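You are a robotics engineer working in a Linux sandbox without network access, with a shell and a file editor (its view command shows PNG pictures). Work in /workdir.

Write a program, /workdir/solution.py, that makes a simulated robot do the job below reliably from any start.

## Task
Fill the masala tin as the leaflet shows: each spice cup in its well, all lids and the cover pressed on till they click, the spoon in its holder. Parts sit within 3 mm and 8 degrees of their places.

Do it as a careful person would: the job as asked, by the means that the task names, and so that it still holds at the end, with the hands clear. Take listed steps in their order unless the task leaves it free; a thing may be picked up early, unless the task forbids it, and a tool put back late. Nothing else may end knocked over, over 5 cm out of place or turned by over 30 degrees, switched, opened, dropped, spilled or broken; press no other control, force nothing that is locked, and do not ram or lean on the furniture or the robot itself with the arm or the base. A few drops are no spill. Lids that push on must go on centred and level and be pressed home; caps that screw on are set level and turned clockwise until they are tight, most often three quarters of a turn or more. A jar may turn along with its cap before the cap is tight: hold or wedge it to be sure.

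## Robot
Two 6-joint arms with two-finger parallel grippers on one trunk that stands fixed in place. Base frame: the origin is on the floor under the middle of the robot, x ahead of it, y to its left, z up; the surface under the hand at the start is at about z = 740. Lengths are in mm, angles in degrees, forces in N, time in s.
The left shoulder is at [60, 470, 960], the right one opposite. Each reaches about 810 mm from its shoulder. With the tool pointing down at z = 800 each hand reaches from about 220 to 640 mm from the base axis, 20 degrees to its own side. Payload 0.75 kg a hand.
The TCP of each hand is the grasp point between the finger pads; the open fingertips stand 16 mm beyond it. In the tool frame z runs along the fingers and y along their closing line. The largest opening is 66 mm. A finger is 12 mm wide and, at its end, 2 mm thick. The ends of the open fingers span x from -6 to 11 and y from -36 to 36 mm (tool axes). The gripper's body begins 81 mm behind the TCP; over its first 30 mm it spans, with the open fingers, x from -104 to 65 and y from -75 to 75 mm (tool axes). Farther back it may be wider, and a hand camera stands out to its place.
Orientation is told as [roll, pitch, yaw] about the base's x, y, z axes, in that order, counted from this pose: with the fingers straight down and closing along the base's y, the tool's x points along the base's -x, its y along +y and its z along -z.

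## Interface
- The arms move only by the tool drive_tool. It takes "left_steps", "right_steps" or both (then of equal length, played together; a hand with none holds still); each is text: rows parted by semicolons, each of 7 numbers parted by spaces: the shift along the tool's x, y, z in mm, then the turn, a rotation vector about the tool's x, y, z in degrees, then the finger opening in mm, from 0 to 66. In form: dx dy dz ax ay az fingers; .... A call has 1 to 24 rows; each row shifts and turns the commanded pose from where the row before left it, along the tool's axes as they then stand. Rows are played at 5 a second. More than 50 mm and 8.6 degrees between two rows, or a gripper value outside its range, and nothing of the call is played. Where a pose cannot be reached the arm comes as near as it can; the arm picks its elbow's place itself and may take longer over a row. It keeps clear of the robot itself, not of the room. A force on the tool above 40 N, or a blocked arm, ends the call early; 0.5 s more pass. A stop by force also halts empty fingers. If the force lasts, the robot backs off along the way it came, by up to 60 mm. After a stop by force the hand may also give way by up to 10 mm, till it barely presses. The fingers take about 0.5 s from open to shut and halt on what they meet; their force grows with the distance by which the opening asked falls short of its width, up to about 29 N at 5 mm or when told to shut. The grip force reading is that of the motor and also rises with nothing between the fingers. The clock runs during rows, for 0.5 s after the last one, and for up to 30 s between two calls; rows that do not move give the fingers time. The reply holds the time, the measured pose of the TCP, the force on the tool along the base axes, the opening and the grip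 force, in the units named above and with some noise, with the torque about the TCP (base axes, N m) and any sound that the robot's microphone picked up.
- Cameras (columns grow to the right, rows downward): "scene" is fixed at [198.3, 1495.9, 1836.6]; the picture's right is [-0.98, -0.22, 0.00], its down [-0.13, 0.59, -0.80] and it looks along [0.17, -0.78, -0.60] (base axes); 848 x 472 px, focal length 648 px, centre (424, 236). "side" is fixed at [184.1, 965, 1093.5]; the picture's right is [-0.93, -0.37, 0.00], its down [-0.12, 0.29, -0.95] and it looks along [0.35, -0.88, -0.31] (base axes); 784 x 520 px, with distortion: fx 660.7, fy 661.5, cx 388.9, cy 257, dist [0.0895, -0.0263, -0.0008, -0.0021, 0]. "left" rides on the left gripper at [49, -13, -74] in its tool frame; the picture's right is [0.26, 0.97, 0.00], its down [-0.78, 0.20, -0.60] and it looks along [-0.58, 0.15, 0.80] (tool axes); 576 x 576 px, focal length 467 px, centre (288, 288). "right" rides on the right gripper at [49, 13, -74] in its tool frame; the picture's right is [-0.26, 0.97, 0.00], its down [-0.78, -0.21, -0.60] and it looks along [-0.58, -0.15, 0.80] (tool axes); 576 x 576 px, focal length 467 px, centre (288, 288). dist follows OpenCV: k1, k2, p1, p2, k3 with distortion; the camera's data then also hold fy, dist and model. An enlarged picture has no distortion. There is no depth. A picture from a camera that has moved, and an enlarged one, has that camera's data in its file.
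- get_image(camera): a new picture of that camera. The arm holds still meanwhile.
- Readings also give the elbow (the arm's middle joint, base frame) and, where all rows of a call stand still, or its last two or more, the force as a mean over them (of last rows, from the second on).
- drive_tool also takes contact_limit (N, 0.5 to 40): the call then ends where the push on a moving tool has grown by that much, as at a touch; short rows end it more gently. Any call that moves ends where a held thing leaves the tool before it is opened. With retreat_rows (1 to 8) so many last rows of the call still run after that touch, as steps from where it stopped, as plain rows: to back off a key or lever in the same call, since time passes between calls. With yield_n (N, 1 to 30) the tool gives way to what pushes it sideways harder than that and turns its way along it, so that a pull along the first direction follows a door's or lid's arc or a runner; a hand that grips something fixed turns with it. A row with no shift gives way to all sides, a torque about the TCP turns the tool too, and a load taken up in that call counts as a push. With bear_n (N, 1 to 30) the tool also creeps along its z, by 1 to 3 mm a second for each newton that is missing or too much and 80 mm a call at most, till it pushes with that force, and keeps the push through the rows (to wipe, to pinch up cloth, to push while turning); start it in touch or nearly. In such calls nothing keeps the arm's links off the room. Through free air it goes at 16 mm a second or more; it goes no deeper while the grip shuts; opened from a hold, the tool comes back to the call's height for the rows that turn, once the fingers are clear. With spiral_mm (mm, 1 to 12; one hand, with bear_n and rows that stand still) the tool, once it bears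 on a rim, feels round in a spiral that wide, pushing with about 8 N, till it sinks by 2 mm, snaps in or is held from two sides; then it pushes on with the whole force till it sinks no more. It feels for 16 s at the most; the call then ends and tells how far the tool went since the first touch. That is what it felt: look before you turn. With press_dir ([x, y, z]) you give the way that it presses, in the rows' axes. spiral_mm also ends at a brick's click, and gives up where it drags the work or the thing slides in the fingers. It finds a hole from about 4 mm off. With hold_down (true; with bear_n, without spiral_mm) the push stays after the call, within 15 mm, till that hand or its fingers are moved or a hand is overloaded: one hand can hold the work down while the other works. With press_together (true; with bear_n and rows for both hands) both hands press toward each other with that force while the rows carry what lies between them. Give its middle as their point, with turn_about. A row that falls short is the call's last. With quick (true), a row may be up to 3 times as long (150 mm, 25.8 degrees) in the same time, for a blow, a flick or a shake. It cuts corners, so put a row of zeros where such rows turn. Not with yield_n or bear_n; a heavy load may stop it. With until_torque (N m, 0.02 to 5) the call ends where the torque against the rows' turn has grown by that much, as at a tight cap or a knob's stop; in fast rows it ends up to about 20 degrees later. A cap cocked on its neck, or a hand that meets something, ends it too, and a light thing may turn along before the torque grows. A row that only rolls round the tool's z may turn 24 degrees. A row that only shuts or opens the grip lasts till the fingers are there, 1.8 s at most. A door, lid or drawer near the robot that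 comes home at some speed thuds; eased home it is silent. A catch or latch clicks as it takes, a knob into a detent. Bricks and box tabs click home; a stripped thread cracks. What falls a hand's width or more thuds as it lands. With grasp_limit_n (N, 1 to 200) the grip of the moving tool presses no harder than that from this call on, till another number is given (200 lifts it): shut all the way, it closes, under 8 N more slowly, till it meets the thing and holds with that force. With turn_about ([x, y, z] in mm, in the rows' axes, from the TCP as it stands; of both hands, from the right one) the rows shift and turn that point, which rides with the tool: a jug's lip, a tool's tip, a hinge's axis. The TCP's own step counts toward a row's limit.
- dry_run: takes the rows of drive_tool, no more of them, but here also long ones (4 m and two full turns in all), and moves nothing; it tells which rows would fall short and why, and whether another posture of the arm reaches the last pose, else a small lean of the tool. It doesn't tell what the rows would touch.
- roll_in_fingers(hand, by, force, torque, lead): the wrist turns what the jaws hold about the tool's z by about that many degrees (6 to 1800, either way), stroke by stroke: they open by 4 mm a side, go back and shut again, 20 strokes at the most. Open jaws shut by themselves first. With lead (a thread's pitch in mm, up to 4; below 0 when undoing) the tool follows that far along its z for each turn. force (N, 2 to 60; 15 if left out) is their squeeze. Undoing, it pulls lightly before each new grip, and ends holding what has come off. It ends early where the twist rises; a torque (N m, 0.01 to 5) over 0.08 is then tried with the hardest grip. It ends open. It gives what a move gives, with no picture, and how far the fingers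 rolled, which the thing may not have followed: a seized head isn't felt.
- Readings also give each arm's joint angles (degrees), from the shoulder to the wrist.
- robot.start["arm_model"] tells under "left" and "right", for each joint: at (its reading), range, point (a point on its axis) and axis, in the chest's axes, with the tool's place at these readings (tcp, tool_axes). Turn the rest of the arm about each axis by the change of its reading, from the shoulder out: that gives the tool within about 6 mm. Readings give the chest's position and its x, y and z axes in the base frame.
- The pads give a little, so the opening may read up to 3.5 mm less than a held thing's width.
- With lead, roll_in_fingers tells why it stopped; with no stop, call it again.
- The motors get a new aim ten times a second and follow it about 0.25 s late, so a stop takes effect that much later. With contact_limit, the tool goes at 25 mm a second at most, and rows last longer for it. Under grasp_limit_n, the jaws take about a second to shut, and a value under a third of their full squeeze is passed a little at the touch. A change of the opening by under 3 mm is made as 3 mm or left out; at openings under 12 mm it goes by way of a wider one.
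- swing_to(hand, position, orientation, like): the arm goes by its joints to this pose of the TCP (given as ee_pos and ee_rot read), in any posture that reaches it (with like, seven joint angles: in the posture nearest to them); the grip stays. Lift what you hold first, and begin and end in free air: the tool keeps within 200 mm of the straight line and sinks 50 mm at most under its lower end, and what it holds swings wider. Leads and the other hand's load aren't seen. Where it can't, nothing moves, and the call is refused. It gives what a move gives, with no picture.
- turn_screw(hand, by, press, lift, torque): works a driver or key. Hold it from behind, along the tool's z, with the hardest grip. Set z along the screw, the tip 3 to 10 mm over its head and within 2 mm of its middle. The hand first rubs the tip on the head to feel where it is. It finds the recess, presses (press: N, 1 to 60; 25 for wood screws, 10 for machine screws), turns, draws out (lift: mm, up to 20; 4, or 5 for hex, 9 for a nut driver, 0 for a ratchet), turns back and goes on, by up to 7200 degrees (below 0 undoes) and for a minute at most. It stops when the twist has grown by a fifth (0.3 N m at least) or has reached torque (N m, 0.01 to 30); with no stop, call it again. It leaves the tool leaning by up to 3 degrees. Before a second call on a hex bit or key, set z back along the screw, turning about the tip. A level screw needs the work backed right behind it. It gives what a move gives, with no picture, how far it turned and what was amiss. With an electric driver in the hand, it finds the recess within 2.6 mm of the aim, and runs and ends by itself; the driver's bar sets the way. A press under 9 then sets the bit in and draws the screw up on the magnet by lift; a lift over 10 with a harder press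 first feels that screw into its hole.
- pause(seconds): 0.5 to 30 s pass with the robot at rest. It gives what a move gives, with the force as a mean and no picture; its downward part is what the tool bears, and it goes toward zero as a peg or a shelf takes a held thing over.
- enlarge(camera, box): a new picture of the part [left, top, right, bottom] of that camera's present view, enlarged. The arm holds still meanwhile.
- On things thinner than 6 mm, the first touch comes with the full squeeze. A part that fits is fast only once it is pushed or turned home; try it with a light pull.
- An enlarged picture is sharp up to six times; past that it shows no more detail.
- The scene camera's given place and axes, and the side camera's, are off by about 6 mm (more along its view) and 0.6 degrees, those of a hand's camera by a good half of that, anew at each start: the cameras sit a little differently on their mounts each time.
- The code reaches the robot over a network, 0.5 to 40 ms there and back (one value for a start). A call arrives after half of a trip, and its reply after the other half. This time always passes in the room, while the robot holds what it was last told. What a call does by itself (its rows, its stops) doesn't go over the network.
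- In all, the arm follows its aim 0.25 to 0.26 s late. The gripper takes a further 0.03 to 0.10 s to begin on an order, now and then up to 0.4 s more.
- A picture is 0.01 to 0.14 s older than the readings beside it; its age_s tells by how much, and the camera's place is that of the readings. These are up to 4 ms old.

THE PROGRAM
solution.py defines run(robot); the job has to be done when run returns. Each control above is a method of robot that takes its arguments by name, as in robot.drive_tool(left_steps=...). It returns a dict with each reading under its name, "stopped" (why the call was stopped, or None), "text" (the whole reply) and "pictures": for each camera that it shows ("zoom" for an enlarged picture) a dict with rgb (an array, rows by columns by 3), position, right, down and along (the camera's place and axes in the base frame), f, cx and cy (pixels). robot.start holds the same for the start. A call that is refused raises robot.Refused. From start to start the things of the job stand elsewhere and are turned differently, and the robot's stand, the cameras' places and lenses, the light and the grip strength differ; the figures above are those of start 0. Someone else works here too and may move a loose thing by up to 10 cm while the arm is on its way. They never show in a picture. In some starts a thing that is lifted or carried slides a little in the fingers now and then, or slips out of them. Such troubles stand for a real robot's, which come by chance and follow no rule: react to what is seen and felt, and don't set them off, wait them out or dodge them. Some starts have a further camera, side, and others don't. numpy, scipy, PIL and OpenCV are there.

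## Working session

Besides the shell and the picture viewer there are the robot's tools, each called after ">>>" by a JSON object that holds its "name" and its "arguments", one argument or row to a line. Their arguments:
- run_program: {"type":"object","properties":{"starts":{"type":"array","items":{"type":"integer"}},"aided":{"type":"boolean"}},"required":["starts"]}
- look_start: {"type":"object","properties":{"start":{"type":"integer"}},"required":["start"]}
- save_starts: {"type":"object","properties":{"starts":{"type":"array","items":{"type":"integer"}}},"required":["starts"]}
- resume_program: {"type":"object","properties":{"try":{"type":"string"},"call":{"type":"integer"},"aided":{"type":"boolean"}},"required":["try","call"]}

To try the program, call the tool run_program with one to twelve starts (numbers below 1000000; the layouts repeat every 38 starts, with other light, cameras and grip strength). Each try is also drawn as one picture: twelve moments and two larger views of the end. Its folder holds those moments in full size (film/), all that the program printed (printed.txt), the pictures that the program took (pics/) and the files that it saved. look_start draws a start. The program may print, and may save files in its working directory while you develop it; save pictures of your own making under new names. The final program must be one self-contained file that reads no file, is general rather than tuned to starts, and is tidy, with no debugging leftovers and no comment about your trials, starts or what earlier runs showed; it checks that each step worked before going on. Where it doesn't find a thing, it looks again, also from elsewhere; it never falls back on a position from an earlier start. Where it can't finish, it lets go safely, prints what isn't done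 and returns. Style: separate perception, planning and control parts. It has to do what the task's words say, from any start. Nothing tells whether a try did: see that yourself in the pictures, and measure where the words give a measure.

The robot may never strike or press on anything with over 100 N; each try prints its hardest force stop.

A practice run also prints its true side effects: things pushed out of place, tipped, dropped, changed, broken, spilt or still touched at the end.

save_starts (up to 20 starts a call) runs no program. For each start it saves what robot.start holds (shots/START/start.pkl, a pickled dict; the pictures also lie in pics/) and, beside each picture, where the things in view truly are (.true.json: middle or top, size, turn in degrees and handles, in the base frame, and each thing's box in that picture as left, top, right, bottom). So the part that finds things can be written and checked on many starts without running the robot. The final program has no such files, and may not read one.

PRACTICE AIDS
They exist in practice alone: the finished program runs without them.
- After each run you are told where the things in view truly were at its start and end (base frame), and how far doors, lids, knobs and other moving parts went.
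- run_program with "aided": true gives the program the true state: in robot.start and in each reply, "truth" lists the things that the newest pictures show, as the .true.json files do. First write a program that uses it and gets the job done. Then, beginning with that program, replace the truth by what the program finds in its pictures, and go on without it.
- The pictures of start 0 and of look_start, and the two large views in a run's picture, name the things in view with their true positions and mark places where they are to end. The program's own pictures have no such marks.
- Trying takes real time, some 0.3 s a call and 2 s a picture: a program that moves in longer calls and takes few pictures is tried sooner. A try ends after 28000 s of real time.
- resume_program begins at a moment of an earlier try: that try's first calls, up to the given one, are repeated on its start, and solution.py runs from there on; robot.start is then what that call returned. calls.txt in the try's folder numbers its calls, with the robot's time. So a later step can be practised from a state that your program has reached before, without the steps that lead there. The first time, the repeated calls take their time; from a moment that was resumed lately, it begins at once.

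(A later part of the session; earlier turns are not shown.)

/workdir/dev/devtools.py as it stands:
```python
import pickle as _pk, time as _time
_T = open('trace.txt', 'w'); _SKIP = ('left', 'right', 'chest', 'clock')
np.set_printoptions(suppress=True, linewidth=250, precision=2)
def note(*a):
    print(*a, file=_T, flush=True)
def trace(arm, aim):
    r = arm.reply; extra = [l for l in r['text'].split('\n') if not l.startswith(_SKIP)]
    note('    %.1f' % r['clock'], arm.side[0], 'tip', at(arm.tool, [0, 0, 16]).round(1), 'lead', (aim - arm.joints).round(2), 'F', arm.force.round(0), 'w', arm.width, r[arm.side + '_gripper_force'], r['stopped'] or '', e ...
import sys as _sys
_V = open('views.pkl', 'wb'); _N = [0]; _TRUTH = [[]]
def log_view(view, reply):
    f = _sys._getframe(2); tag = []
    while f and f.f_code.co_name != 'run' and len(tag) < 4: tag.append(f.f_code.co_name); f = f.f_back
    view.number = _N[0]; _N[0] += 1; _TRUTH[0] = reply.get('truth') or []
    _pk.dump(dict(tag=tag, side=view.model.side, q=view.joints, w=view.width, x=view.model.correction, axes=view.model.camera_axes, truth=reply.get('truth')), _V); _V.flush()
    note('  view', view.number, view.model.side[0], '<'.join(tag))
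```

```bash
cd /workdir && ls && ls runs | tail -20 && wc -l src/*.py dev/*.py && cat build.sh && cat src/10_geometry.py
```

```text
__pycache__
build.sh
dev
pics
runs
shots
solution.py
src
start0
007_start76
008_start76
009_start76
010_start76
011_start1
012_start10
012_start11
012_start21
012_start24
012_start25
012_start28
012_start3
012_start34
012_start36
012_start4
012_start5
012_start8
013_start10
013_start3
013_start36
   187 src/10_geometry.py
   250 src/20_perception.py
   207 src/22_shapes.py
    54 src/24_calibration.py
   133 src/26_scene.py
   211 src/30_planning.py
   157 src/40_control.py
   375 src/50_job.py
    41 dev/calib1.py
    37 dev/calib2.py
    12 dev/calib3.py
    16 dev/devtools.py
    35 dev/exp2.py
    24 dev/exp_common.py
    15 dev/id1.py
    14 dev/id2.py
    70 dev/kin.py
    55 dev/lib.py
    55 dev/per.py
    24 dev/t.py
     7 dev/t2.py
    26 dev/tin1.py
  2005 total
#!/bin/sh
cd /workdir
if [ "$1" = final ]; then cat src/*.py | grep -v '# DEV$' > solution.py; else cat src/*.py dev/devtools.py $1 > solution.py; fi
python -m py_compile solution.py && wc -l solution.py
"""Fills the masala tin: spice cups, their lids, the cover and the spoon.

Parts: geometry, perception, planning, control and the job itself.
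Lengths are in mm, angles in degrees; poses are 4 x 4 matrices in the base frame.
"""
import copy
import functools
import itertools
import re
from typing import NamedTuple

import cv2
import numpy as np
from scipy.optimize import least_squares, linear_sum_assignment
from scipy.spatial.transform import Rotation

# The leaflet's order. Well 0 is the middle one; 1 to 6 follow anticlockwise from the spoon holder.
LEAFLET = [('cardamom', 0), ('rock salt', 3), ('chilli', 2), ('turmeric', 1),
           ('cumin', 6), ('rose petal', 5), ('mustard', 4)]

# =============================================================================
# Geometry
# =============================================================================

TABLE = 740.0
UP = np.array([0.0, 0.0, 1.0])
FINGERS_DOWN = np.diag([-1.0, 1.0, -1.0])
norm = np.linalg.norm


def unit(v):
    return v / np.maximum(norm(v, axis=-1, keepdims=True), 1e-9)


def wrap(angle, period=360.0):
    return (angle + period / 2) % period - period / 2


def turn(vector):
    """Rotation matrix of a rotation vector."""
    return cv2.Rodrigues(np.radians(np.asarray(vector, float)))[0]


def turn_vector(matrix):
    return Rotation.from_matrix(matrix).as_rotvec(degrees=True)


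def about_y(angle):
    return turn([0, angle, 0])


def about_z(angle):
    return turn([0, 0, angle])


def heading(v):
    return np.degrees(np.arctan2(v[1], v[0]))


def towards(angle):
    a = np.radians(angle)
    return np.stack([np.cos(a), np.sin(a), np.zeros_like(a)], -1)


def angle_between(a, b):
    return np.degrees(np.arccos(np.clip(unit(a) @ unit(b), -1, 1)))


def swing(a, b):
    """The shortest rotation that takes direction a to direction b."""
    return turn(unit(np.cross(a, b)) * angle_between(a, b))


def frame(position=(0, 0, 0), axes=None):
    pose = np.eye(4)
    pose[:3, 3] = position
    if axes is not None:
        pose[:3, :3] = axes
    return pose


def inverse(pose):
    return frame(-pose[:3, :3].T @ pose[:3, 3], pose[:3, :3].T)


def at(pose, points=(0, 0, 0)):
    """Points given in a pose's own axes, told in the axes that the pose is given in."""
    return np.asarray(points, float) @ pose[:3, :3].T + pose[:3, 3]


def shifted(pose, shift):
    return frame(shift) @ pose


def nudged(pose, step):
    """The pose after a shift and a turn, both in its own axes."""
    return pose @ frame(step[:3], turn(step[3:]))


def blend(a, b, t):
    return frame(at(a) + t * (at(b) - at(a)), a[:3, :3] @ turn(t * turn_vector(a[:3, :3].T @ b[:3, :3])))


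def gap(a, b):
    """Distance and angle between two poses."""
    cosine = (np.sum(a[:3, :3] * b[:3, :3]) - 1) / 2
    return norm(at(a) - at(b)), np.degrees(np.arccos(np.clip(cosine, -1, 1)))


def apart(a, b):
    """Level distance between two poses."""
    return norm(a[:2, 3] - b[:2, 3])


def tilt(pose):
    return angle_between(pose[:3, 2], UP)


def level(pose):
    """The pose set flat on the table."""
    return frame([*pose[:2, 3], TABLE], about_z(heading(pose[:3, 0])))


def spun(angles):
    """Poses that are only turned about z."""
    return np.array([frame(axes=about_z(angle)) for angle in angles])


class ArmModel:
    """Kinematics of one arm, with a correction from the motors' readings to the true pose.

    The correction holds a shift and a turn of the shoulder, an offset for each
    joint, and a shift and a turn of the camera on its mount.
    """

    ELBOW = np.array([59.55, 0.0, 300.0])
    FOREARM = 300.0
    HAND = 199.8
    LOWEST = np.array([-175.0, -104.0, 2.0, -175.0, -105.0, -175.0])
    HIGHEST = np.array([175.0, 70.0, 178.0, 175.0, 126.0, 175.0])

    def __init__(self, side, camera_axes=None, correction=None):
        self.side = side
        self.sign = -1 if side == 'left' else 1
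        self.camera_axes = camera_axes
        self.correct(np.zeros(18) if correction is None else correction)

    def correct(self, correction):
        self.correction = correction
        self.shoulder = nudged(frame([60.0, -470.0 * self.sign, 960.0]), correction[:6])
        self.offsets = correction[6:12]
        lens = np.array([48.6, 12.9 * self.sign, -74.1]) + correction[12:15]
        self.mount = frame(lens, self.camera_axes) @ frame(axes=turn(correction[15:]))

    def tool(self, joints):
        q = joints + self.offsets
        upper = about_z(self.sign * q[0]) @ about_y(q[1])
        fore = upper @ about_y(q[2])
        hand = fore @ about_z(self.sign * q[3]) @ about_y(q[4]) @ about_z(self.sign * q[5])
        return self.shoulder @ frame(upper @ self.ELBOW + fore[:, 2] * self.FOREARM + hand[:, 2] * self.HAND, hand)

    def joints(self, tool):
        """Joint readings, elbow up, for one tool pose or a stack of them; NaN beyond reach."""
        local = inverse(self.shoulder) @ tool
        x, y, z = np.moveaxis(local[..., :3, 3] - self.HAND * local[..., :3, 2], -1, 0)
        out, a, b = np.hypot(x, y), norm(self.ELBOW), self.FOREARM
        span, crank = np.hypot(out, z), np.arctan2(self.ELBOW[0], self.ELBOW[2])
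        waist = np.arctan2(y, x)
        with np.errstate(invalid='ignore'):
            upper = np.arctan2(out, z) - np.arccos((a * a + span ** 2 - b * b) / (2 * a * span)) - crank
            elbow = np.arccos((span ** 2 - a * a - b * b) / (2 * a * b)) + crank
        rows = np.moveaxis(local[..., :3, :3], (-2, -1), (0, 1))
        ahead = np.cos(waist) * rows[0] + np.sin(waist) * rows[1]
        across = np.cos(waist) * rows[1] - np.sin(waist) * rows[0]
        under = np.cos(upper + elbow) * ahead - np.sin(upper + elbow) * rows[2]
        along = np.sin(upper + elbow) * ahead + np.cos(upper + elbow) * rows[2]
        angles = [self.sign * waist, upper, elbow, self.sign * np.arctan2(across[2], under[2]),
                  np.arccos(np.clip(along[2], -1, 1)), self.sign * np.arctan2(along[1], -along[0])]
        return np.degrees(np.stack(angles, -1)) - self.offsets

    def bearing(self, point):
        return heading(point - at(self.shoulder))

    def distance(self, point):
        return norm((point - at(self.shoulder))[..., :2], axis=-1)
```

```bash
cd /workdir && cat src/20_perception.py src/22_shapes.py
```

```text
# =============================================================================
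# Perception
# =============================================================================

ANY, DARK, GREY, BRASS, STEEL = range(5)  # how the inside of an outline differs from its outside

# What a shut finger and its carriage hide from the hand's camera (tool axes).
FINGER_PARTS = [np.array([[7.7, 0, 17], [7.7, 2, 17], [-2.5, 0, 17], [-28, 7, -55], [19.5, 31, -45], [25, 6, -45]]),
                np.array([[x, y, z] for y in (7, 40) for x, z in ((17, -36), (26, -44), (27, -70), (-20, -70))])]

CELL = 2.0
GRID = np.stack(np.meshgrid(np.arange(150, 950, CELL), np.arange(-800, 800, CELL), [0], indexing='ij'), -1)[:, :, 0]


class View:
    """A picture from a hand camera, with the joint readings that it was taken at."""

    def __init__(self, picture, joints, width, model):
        self.rgb, self.focal = picture['rgb'], picture['f']
        self.centre = np.array([picture['cx'], picture['cy']]) - 0.5
        self.joints, self.width, self.model = joints, width, model
        self.place()

    def place(self):
        """Sets the camera's pose, and what the fingers hide, from the arm's present model."""
        self.tool = self.model.tool(self.joints)
        self.pose = self.tool @ self.model.mount
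        self.open = np.pad(np.ones(np.subtract(self.rgb.shape[:2], 6), np.uint8), 3)
        for side, part in itertools.product((-1, 1), FINGER_PARTS):
            self.hide(at(self.tool, (part + [0, self.width / 2, 0]) * [1, side, 1]))

    def hide(self, points):
        hull = cv2.convexHull(self.project(points).clip(-3e4, 3e4).astype(np.int32))
        self.open = cv2.polylines(cv2.fillConvexPoly(self.open.copy(), hull, 0), [hull], True, 0, 6)

    def from_tool(self):
        """The same view with the tool's axes in the place of the base frame."""
        view = copy.copy(self)
        view.tool, view.pose = np.eye(4), self.model.mount
        return view

    def project(self, points):
        local = at(inverse(self.pose), points)
        return self.centre + self.focal * local[..., :2] / np.maximum(local[..., 2:], 1.0)

    def on_plane(self, pixels, height):
        rays = np.c_[(pixels - self.centre) / self.focal, np.ones(len(pixels))] @ self.pose[:3, :3].T
        return at(self.pose) + rays * (height - self.pose[2, 3]) / np.minimum(rays[:, 2:], -1e-3)

    def shows(self, pixels):
        column, row = np.moveaxis(np.clip(np.rint(pixels), 0, len(self.open) - 1).astype(int), -1, 0)
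        return self.open[row, column] > 0

    @functools.lru_cache(maxsize=6)
    def smooth(self, sigma):
        return cv2.GaussianBlur(self.rgb.astype(np.float32), (0, 0), sigma)

    def colours(self, pixels):
        return cv2.remap(self.smooth(0.8), pixels.astype(np.float32), None, cv2.INTER_LINEAR,
                         borderMode=cv2.BORDER_REPLICATE)

    def from_above(self, height):
        """The picture laid on the grid at a height, and the cells that it shows."""
        pixels = self.project(GRID + UP * height)
        steep = norm(GRID[..., :2] - self.pose[:2, 3], axis=-1) < 1.4 * (self.pose[2, 3] - height)
        return self.colours(pixels), self.shows(pixels) & steep


def camera_pose(picture):
    u, _, v = np.linalg.svd(np.stack([picture['right'], picture['down'], picture['along']], 1))
    return frame(picture['position'], u @ v)


# ---- Outlines: rows of a point, a tangent (anticlockwise as seen) and a kind of edge.

def ring(radius, height, count=32, centre=(0, 0, 0)):
    return towards(np.arange(count) * 360 / count) * radius + UP * height + centre


def circle(radius, height, count, kind=ANY, centre=(0, 0, 0)):
    return np.c_[ring(radius, height, count, centre), np.cross(UP, ring(1, 0, count)), np.full(count, kind)]


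def hole(radius, height, count, kind=ANY, centre=(0, 0, 0)):
    return circle(radius, height, count, kind, centre) * [1, 1, 1, -1, -1, -1, 1]


def lathe(*profile):
    return np.vstack([ring(radius, height) for radius, height in profile])


def silhouette(body, eye, count, kind):
    """The outline of a convex body."""
    local = (body - eye) @ swing(-UP, body.mean(0) - eye)
    corners = body[cv2.convexHull((-local[:, :2] / local[:, 2:]).astype(np.float32), returnPoints=False)[:, 0]]
    sides = np.roll(corners, -1, 0) - corners
    lengths = np.maximum(norm(np.cross(sides, unit(corners - eye)), axis=1), 1e-6)
    ends = np.cumsum(lengths)
    marks = (np.arange(count) + 0.5) / count * ends[-1]
    i = np.searchsorted(ends, marks)
    points = corners[i] + sides[i] * (1 - (ends[i] - marks) / lengths[i])[:, None]
    return np.c_[points, unit(sides[i]), np.full(count, kind)]


def clear_of(outline, eye, body):
    """What a convex body in front of an outline leaves to be seen of it."""
    edge = silhouette(body, eye, 24, ANY)
    return outline[np.any((outline[:, :3] - eye) @ np.cross(edge[:, :3] - eye, edge[:, 3:6]).T > 0, 1)]


def sight_at(outline, eye, height):
    """Where the lines of sight to an outline cross a height."""
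    points = outline[:, :3]
    part = np.clip((height - points[:, 2:]) / np.maximum(eye[2] - points[:, 2:], 1.0), 0, 1)
    return (points + (eye - points) * part)[:, :2]


def not_behind(outline, eye, centre, radius, height):
    """What an upright cylinder leaves to be seen of an outline."""
    start = outline[:, :2] - centre[:2]
    way = sight_at(outline, eye, height) - outline[:, :2]
    part = np.clip(-np.sum(start * way, 1) / np.maximum(np.sum(way * way, 1), 1e-9), 0, 1)
    return outline[(norm(start + way * part[:, None], axis=1) > radius) | (outline[:, 2] >= height)]


# ---- Fitting outlines to pictures

class Sighting:
    """A fitted pose. Support is the share of the outline in view that lies on edges."""

    def __init__(self, pose, support=0.0, share=0.0, information=None):
        self.pose, self.support, self.share, self.information = pose, support, share, information
        self.score = support * min(share / 0.5, 1.0)

    def good(self, support, share=0.3):
        return self.support >= support and self.share >= share


def edges_across(view, pixels, normals, kinds, reach):
    """For each place on lines across an outline: the nearest edge's offset and its strength."""
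    offsets = np.arange(-reach - 2, reach + 3)
    lines = pixels[:, None] + offsets[:, None] * normals[:, None]
    along = normals[:, None, ::-1] * [1.3, -1.3]
    colours = view.colours(np.vstack([lines - along, lines, lines + along])).reshape(3, *lines.shape[:2], 3).mean(0)
    red, green, blue = np.moveaxis(colours, -1, 0)
    level = colours.mean(-1)
    cues = np.stack([level, colours.max(-1), 200 * colours.std(-1) / (level + 20), 120 * blue / (green + red + 20),
                     -colours.min(-1)])
    cue = cues[kinds, np.arange(len(kinds))]
    slope = np.where(kinds[:, None] == ANY, norm(colours[:, 2:] - colours[:, :-2], axis=-1) / 1.7,
                     cue[:, 2:] - cue[:, :-2]) / 2
    before, here, after = slope[:, :-2], slope[:, 1:-1], slope[:, 2:]
    peaks = (here > before) & (here >= after) & (here > 0.9) & view.shows(lines[:, 2:-2])
    peaks &= here > 0.15 * cv2.dilate(np.ascontiguousarray(here), np.ones((1, 11), np.uint8))
    places = offsets[2:-2] + 0.5 * (after - before) / np.maximum(2 * here - before - after, 1e-6)
    strength = np.where(peaks, here / (np.abs(here) + np.array([2.0, 3.0, 0.8, 1.0, 3.0])[kinds, None]), 0)
    index = np.arange(2 * reach + 1)
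    left = np.maximum.accumulate(np.where(peaks, index, -999), 1)
    right = np.minimum.accumulate(np.where(peaks, index, 999)[:, ::-1], 1)[:, ::-1]
    nearest = np.clip(np.where(index - left <= right - index, left, right), 0, 2 * reach)
    return np.take_along_axis(np.where(peaks, places, 0), nearest, 1), np.take_along_axis(strength, nearest, 1)


def lay_over(shape, view, pose):
    """The outline in a picture: pixels, normals, kinds, their shifts with the pose, and the share in view."""
    outline = shape(at(inverse(pose) @ view.pose))
    pixels = view.project(at(pose, outline[:, :3]))
    shown = view.shows(pixels)
    outline, pixels = outline[shown], pixels[shown]
    points = outline[:, :3]
    ways = np.array([outline[:, 3:6], *(0 * points + axis for axis in np.eye(3)),
                     *(np.cross(np.radians(axis), points) for axis in np.eye(3))])
    flow = (view.project(at(pose, points + 0.01 * ways)) - pixels) * 100
    normals = unit(flow[0][:, ::-1] * [-1, 1])
    return pixels, normals, outline[:, 6].astype(int), np.sum(flow[1:] * normals, -1).T, shown.mean()


def fit(shape, views, guess, spread, starts=100):
    """The pose near a guess at which a shape's outline lies best on the edges in some views.

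    The spread tells how far the guess may be off, in shifts and turns about its own axes.
    """
    spread = np.maximum(np.asarray(spread, float), 1e-3)
    random = np.random.default_rng(0)
    found = np.zeros(6)
    for scope, count in ((1.0, starts), (0.3, starts // 3), (0.0, 1)):
        pose = nudged(guess, found * spread)
        laid = [(view, *lay_over(shape, view, pose)) for view in views]
        laid = [entry for entry in laid if len(entry[1]) > 8]
        if not laid:
            return Sighting(guess)
        slopes = np.vstack([entry[4] for entry in laid]) * spread
        width = scope * np.percentile(norm(slopes, axis=1), 75)
        reach = int(np.clip(3 * width, 6, 90))
        places, strength = map(np.vstack, zip(*(edges_across(*entry[:4], reach) for entry in laid)))
        products = (slopes[:, :, None] * slopes[:, None]).reshape(-1, 36)
        steps = scope * random.standard_normal((count, 6))
        steps[0] = 0
        rows = np.arange(len(slopes))
        for tolerance in np.r_[np.geomspace(max(width / 2, 1.5), 1.0, 8), 1.0]:
            moved = steps @ slopes.T
            columns = np.clip(np.rint(moved).astype(int) + reach, 0, 2 * reach)
            misses = places[rows, columns] - moved
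            merit = strength[rows, columns] / (1 + (misses / (1.8 * tolerance)) ** 2) ** 2
            weights = merit / (2 * tolerance) ** 2
            information = (weights @ products).reshape(-1, 6, 6)
            pull = (weights * misses) @ slopes - (steps + found)
            steps = steps + np.linalg.solve(information + np.eye(6), pull[..., None])[..., 0]
        best = np.argmax(merit.sum(1) - 0.5 * np.sum((steps + found) ** 2, 1))
        found = found + steps[best]
    return Sighting(nudged(guess, found * spread), merit[best].mean(), max(entry[5] for entry in laid),
                    information[best] / np.outer(spread, spread))


def best_fit(shape, view, guesses, spread, starts=24):
    best = max((fit(shape, [view], guess, spread, starts) for guess in guesses), key=lambda seen: seen.score)
    return fit(shape, [view], best.pose, np.multiply(spread, 0.6), starts)


def circles_in(view, radius, height, most):
    """Middles of level circles of a radius at a height, the plainest first."""
    smooth = view.smooth(1.0)
    dx, dy = cv2.Sobel(smooth, -1, 1, 0), cv2.Sobel(smooth, -1, 0, 1)
    edges = cv2.Canny(dx.astype(np.int16), dy.astype(np.int16), 16, 36, L2gradient=True)
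    rows, columns = np.nonzero(edges * view.open)
    channel = np.argmax(np.hypot(dx[rows, columns], dy[rows, columns]), 1)
    pixels, along = np.c_[columns, rows], unit(np.c_[-dy[rows, columns, channel], dx[rows, columns, channel]])
    points = view.on_plane(pixels, height)
    ways = view.on_plane(pixels + along, height) - points
    across = np.cross(unit(ways), UP) * radius
    cell, corner = np.sqrt(radius) / 2, at(view.pose)[:2] - 700
    lines = np.arange(0, 1400, cell)
    votes = sum(np.histogram2d(*(middles[:, :2] - corner).T, (lines, lines),
                               weights=np.minimum(norm(ways, axis=1), 1.5))[0]
                for middles in (points + across, points - across))
    votes = cv2.GaussianBlur(votes, (0, 0), 1.5) * 2.25 / radius
    peaks = np.argwhere((votes == cv2.dilate(votes, np.ones((11, 11)))) & (votes > 0.15))
    peaks = sorted(peaks, key=lambda peak: -votes[tuple(peak)])[:most]
    return [np.r_[corner + (peak + 0.5) * cell, height] for peak in peaks]


def dark_spots(view, height, most):
    """Middles of dark spots about as wide as a knob, the darkest first."""
    colours, shown = view.from_above(height)
    shade = cv2.morphologyEx(np.log(colours.max(-1) + 10), cv2.MORPH_BLACKHAT, np.ones((17, 17), np.uint8))
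    shade = cv2.GaussianBlur(cv2.morphologyEx(shade, cv2.MORPH_OPEN, np.ones((4, 4), np.uint8)), (0, 0), 2.5)
    peaks = (shade == cv2.dilate(shade, np.ones((15, 15)))) & (shade > 0.2) & shown
    return list(GRID[peaks][np.argsort(-shade[peaks])[:most]] + UP * height)


# ---- The things of the job

class Thing:
    """Stands upright along its own z, within a cylinder of a radius that reaches below and above its origin."""
    name, radius, below, above = '', 0.0, 0.0, 0.0
    attitudes = [np.eye(3)] + [turn(15 * towards(angle)) for angle in range(0, 360, 60)]
    spread = (4, 4, 4, 4, 4, 0)
    least_support = 0.5

    def __init__(self):
        self.pose = None

    def outline(self, eye):
        raise NotImplementedError

    def sight(self, view, spot):
        """The thing as a view shows it near a spot; None if it isn't there."""
        seen = best_fit(self.outline, view, [frame(spot, axes) for axes in self.attitudes], self.spread)
        return seen if seen.good(self.least_support, 0.45) else None

    def unlikeness(self, view, pose):
        """Above 1 for another thing of the same shape."""
        return 0.0

    def lifted(self):
        """For things that look different once they are picked up."""

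    def seated(self):
        """For things that look different in their seat."""


class Cup(Thing):
    """Origin in the middle of the rim."""
    radius, below, above = 27.0, 36.0, 0.0
    tubes = [(0, 27, 0)]
    body = lathe((27, 0), (27, -36))
    opaque = [body]
    tints = {'cardamom': (110, 125, 67), 'rock salt': (172, 165, 158), 'chilli': (133, 48, 42),
             'turmeric': (154, 114, 31), 'cumin': (91, 68, 49), 'rose petal': (153, 75, 98), 'mustard': (50, 44, 42)}

    def __init__(self, spice):
        super().__init__()
        self.spice, self.name = spice, spice + ' cup'

    def outline(self, eye):
        spice = circle(25.8, -13.5, 40)
        band = np.vstack([circle(27, -5.4, 40), circle(27, -14.1, 40)])
        facing = np.sum(unit(eye - band[:, :3])[:, :2] * band[:, :2], 1) > 8
        return np.vstack([circle(27, 0, 40, STEEL), hole(25.8, 0, 40, STEEL), band[facing],
                          spice[norm(sight_at(spice, eye, 0), axis=1) < 24]])

    def spots(self, view):
        return circles_in(view, 26.5, TABLE + 41, 10)

    def unlikeness(self, view, pose):
        spice = lathe((6, -13.5), (12, -13.5), (18, -13.5))
        pixels = view.project(at(pose, spice[norm(sight_at(spice, at(inverse(pose) @ view.pose), 0), axis=1) < 22]))
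        pixels = pixels[view.shows(pixels)]
        if len(pixels) < 12:
            return np.inf
        colour = np.median(view.colours(pixels[None])[0], 0)
        ratios = np.log((colour + 3) / (np.array(list(self.tints.values())) + 3))
        distances = dict(zip(self.tints, norm(ratios @ [[3, 0, 0.5], [-3, -2, 0.5], [0, 2, 0.5]], axis=1)))
        return distances[self.spice] if min(distances, key=distances.get) == self.spice else np.inf


class Lid(Thing):
    """Origin at the foot of the knob."""
    name, radius, below, above = 'lid', 28.0, 9.0, 13.0
    tubes = [(0, 28, 0), (0, 7.5, 13)]
    knob = lathe((6.5, 0), (7.5, 10.8), (6, 13))
    body = np.vstack([knob, lathe((28, -1), (24, -9))])
    opaque = [knob]

    def outline(self, eye):
        disc = np.vstack([circle(28, -0.4, 56, GREY), circle(23.3, -3.2, 20)])
        return np.vstack([silhouette(self.knob, eye, 36, DARK), not_behind(disc, eye, np.zeros(3), 8, 13)])

    def spots(self, view):
        return [spot - UP * 6 for spot in dark_spots(view, TABLE + 21, 12)]


class Cover(Thing):
    """Origin in the middle of the steel ring's top."""
    name, radius, below, above = 'cover', 102.0, 14.0, 20.0
    attitudes, spread = [np.eye(3)], (6, 6, 5, 2, 2, 0)
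    tubes = [(0, 102, 0), (0, 12.5, 20.5)]
    knob = lathe((9.6, 0), (12.5, 16.2), (11.1, 20.5))
    body = np.vstack([knob, lathe((102, 0), (102, -14))])
    opaque = [knob] + [lathe((83, 0), (103, 0), (103, -14)).reshape(3, 32, 3)[:, [i - 1, i]].reshape(6, 3)
                       for i in range(32)]

    def outline(self, eye):
        steel = np.vstack([circle(102, 0, 70), circle(84.25, 0, 70)])
        return np.vstack([steel, silhouette(self.knob, eye, 40, BRASS), circle(11.1, 20.5, 16)])

    def spots(self, view):
        return circles_in(view, 84.25, TABLE + 21, 2) + circles_in(view, 102, TABLE + 21, 2)


class Spoon(Thing):
    """Origin at the end of the handle; the bowl is wide along x and hollow towards -y."""
    name, radius, below, above = 'spoon', 11.0, 0.0, 77.0
    attitudes, spread = [about_z(angle) for angle in range(0, 360, 45)], (4, 4, 3, 1.5, 1.5, 14)
    least_support = 0.46
    tubes = [(0, 11, 77)]
    handle = lathe((3.4, 0), (3.5, 41), (2, 50))
    bowl = np.vstack([ring(size, depth)[:, [0, 2, 1]] * [10.3, 1, 14] + [0, 0, 63.3]
                      for size, depth in ((1, -1.2), (0.75, 1.4), (0.4, 3))])
    stand = lathe((9, 0), (9, 18))
    body = np.vstack([handle, bowl])
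    opaque = [handle, bowl]

    def __init__(self):
        super().__init__()
        self.in_stand, self.hidden = True, 22.0  # so much of the handle is out of sight

    def lifted(self):
        self.in_stand, self.hidden = False, 0.0

    def seated(self):
        self.hidden = 34.0

    def outline(self, eye):
        handle = silhouette(self.handle, eye, 48, BRASS)
        lower = handle[(handle[:, 2] >= self.hidden) & (handle[:, 2] < 46)]
        if self.in_stand:
            lower = np.vstack([lower, clear_of(silhouette(self.stand, eye, 24, DARK), eye, self.handle)])
        return np.vstack([clear_of(lower, eye, self.bowl), silhouette(self.bowl, eye, 40, BRASS)])

    def spots(self, view):
        return [spot - UP * 10 for spot in dark_spots(view, TABLE + 18, 12)]


class Tin(Thing):
    """Origin in the middle of its underside; x points to the spoon holder."""
    name, radius, below, above = 'tin', 98.0, 0.0, 64.0
    spread = (6, 6, 8, 2, 2, 5)
    least_support = 0.47
    tubes = [(96.7, 98, 64)]
    wells = np.vstack([np.zeros(3), 61.5 * towards(np.arange(30, 360, 60))])
    holder = np.array([116.0, 0.0, 36.0])
    seat_heights = {Cup: 40.0, Lid: 43.0, Cover: 66.0, Spoon: 4.0}

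    def __init__(self):
        super().__init__()
        self.contents = {}  # things in their seats, with their poses in the tin's axes

    @property
    def attitudes(self):
        yaw = 0 if self.pose is None else heading(self.pose[:3, 0])
        return [about_z(yaw + angle) for angle in range(-20, 31, 10)]

    def move(self, pose):
        self.pose = pose
        for thing, inside in self.contents.items():
            thing.pose = pose @ inside

    def seat(self, thing, well=0):
        """Where a thing belongs, in the tin's axes. A lid goes where its cup has come to stand."""
        place = self.holder if isinstance(thing, Spoon) else self.wells[well]
        if isinstance(thing, Lid):
            place = min(self.rims(), key=lambda rim: norm(rim - place))
        return frame([*place[:2], self.seat_heights[type(thing)]])

    def rims(self):
        return [at(inside) for thing, inside in self.contents.items() if isinstance(thing, Cup)]

    def outline(self, eye):
        rims = self.rims()
        empty = [well for well in self.wells if all(norm((rim - well)[:2]) > 10 for rim in rims)]
        inside = np.vstack([circle(*size, 20, ANY, well) for well in empty for size in ((28.4, 13.2), (28.8, 15.4))]
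                           + [circle(radius, 0, 28, ANY, rim) for rim in rims for radius in (27, 25.8)])
        for rim in rims:
            inside = not_behind(inside, eye, rim, 27.5, 39)
        holder = np.vstack([silhouette(lathe((8, 0), (8, -33.5)) + self.holder, eye, 20, BRASS),
                            circle(6, 0, 10, ANY, self.holder)])
        covered = any(isinstance(thing, Cover) for thing in self.contents)
        inner, outer, top = (84.25, 102, self.seat_heights[Cover]) if covered else (96.7, 98, 64)
        return np.vstack([circle(outer, top, 90), circle(inner, top, 90), not_behind(holder, eye, UP, outer + 1, top),
                          inside[norm(sight_at(inside, eye, top), axis=1) < inner - 2]])

    def spots(self, view):
        return [middle - UP * self.above for middle in circles_in(view, self.radius, TABLE + self.above, 2)]

    def brass_at_holder(self, view, pose):
        """How much of the holder's top is brass in a view, if the tin stands at a pose."""
        top = not_behind(circle(6.5, 0, 12, ANY, self.holder), at(inverse(pose) @ view.pose), np.zeros(3), 102, 66)
        pixels = view.project(at(pose, top[:, :3]))
        pixels = pixels[view.shows(pixels)]
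        if not len(pixels):
            return 0.0
        red, green, blue = view.colours(pixels[None])[0].T
        return np.sum((blue < 0.19 * (red + green)) & (green > 0.4 * red) & (red > green)) / 12


def finger_outline(width):
    """The edges of both open fingers, in the tool's axes."""
    corners = np.array([[-22.5, 5.7, -40], [-2.2, 0, 17], [7.5, 0.1, 17], [7.7, 2, 17], [13.4, 16, -13]])
    rows = []
    for a, b, count in ((1, 0, 16), (2, 1, 6), (3, 4, 12)):
        for t in np.linspace(0.12, 0.88, count):
            way = corners[b] - corners[a]
            rows.append(np.r_[corners[a] + t * way + [0, width / 2, 0], unit(way), DARK])
    return np.vstack([rows, np.array(rows) * [1, -1, 1, -1, 1, -1, 1]])
```

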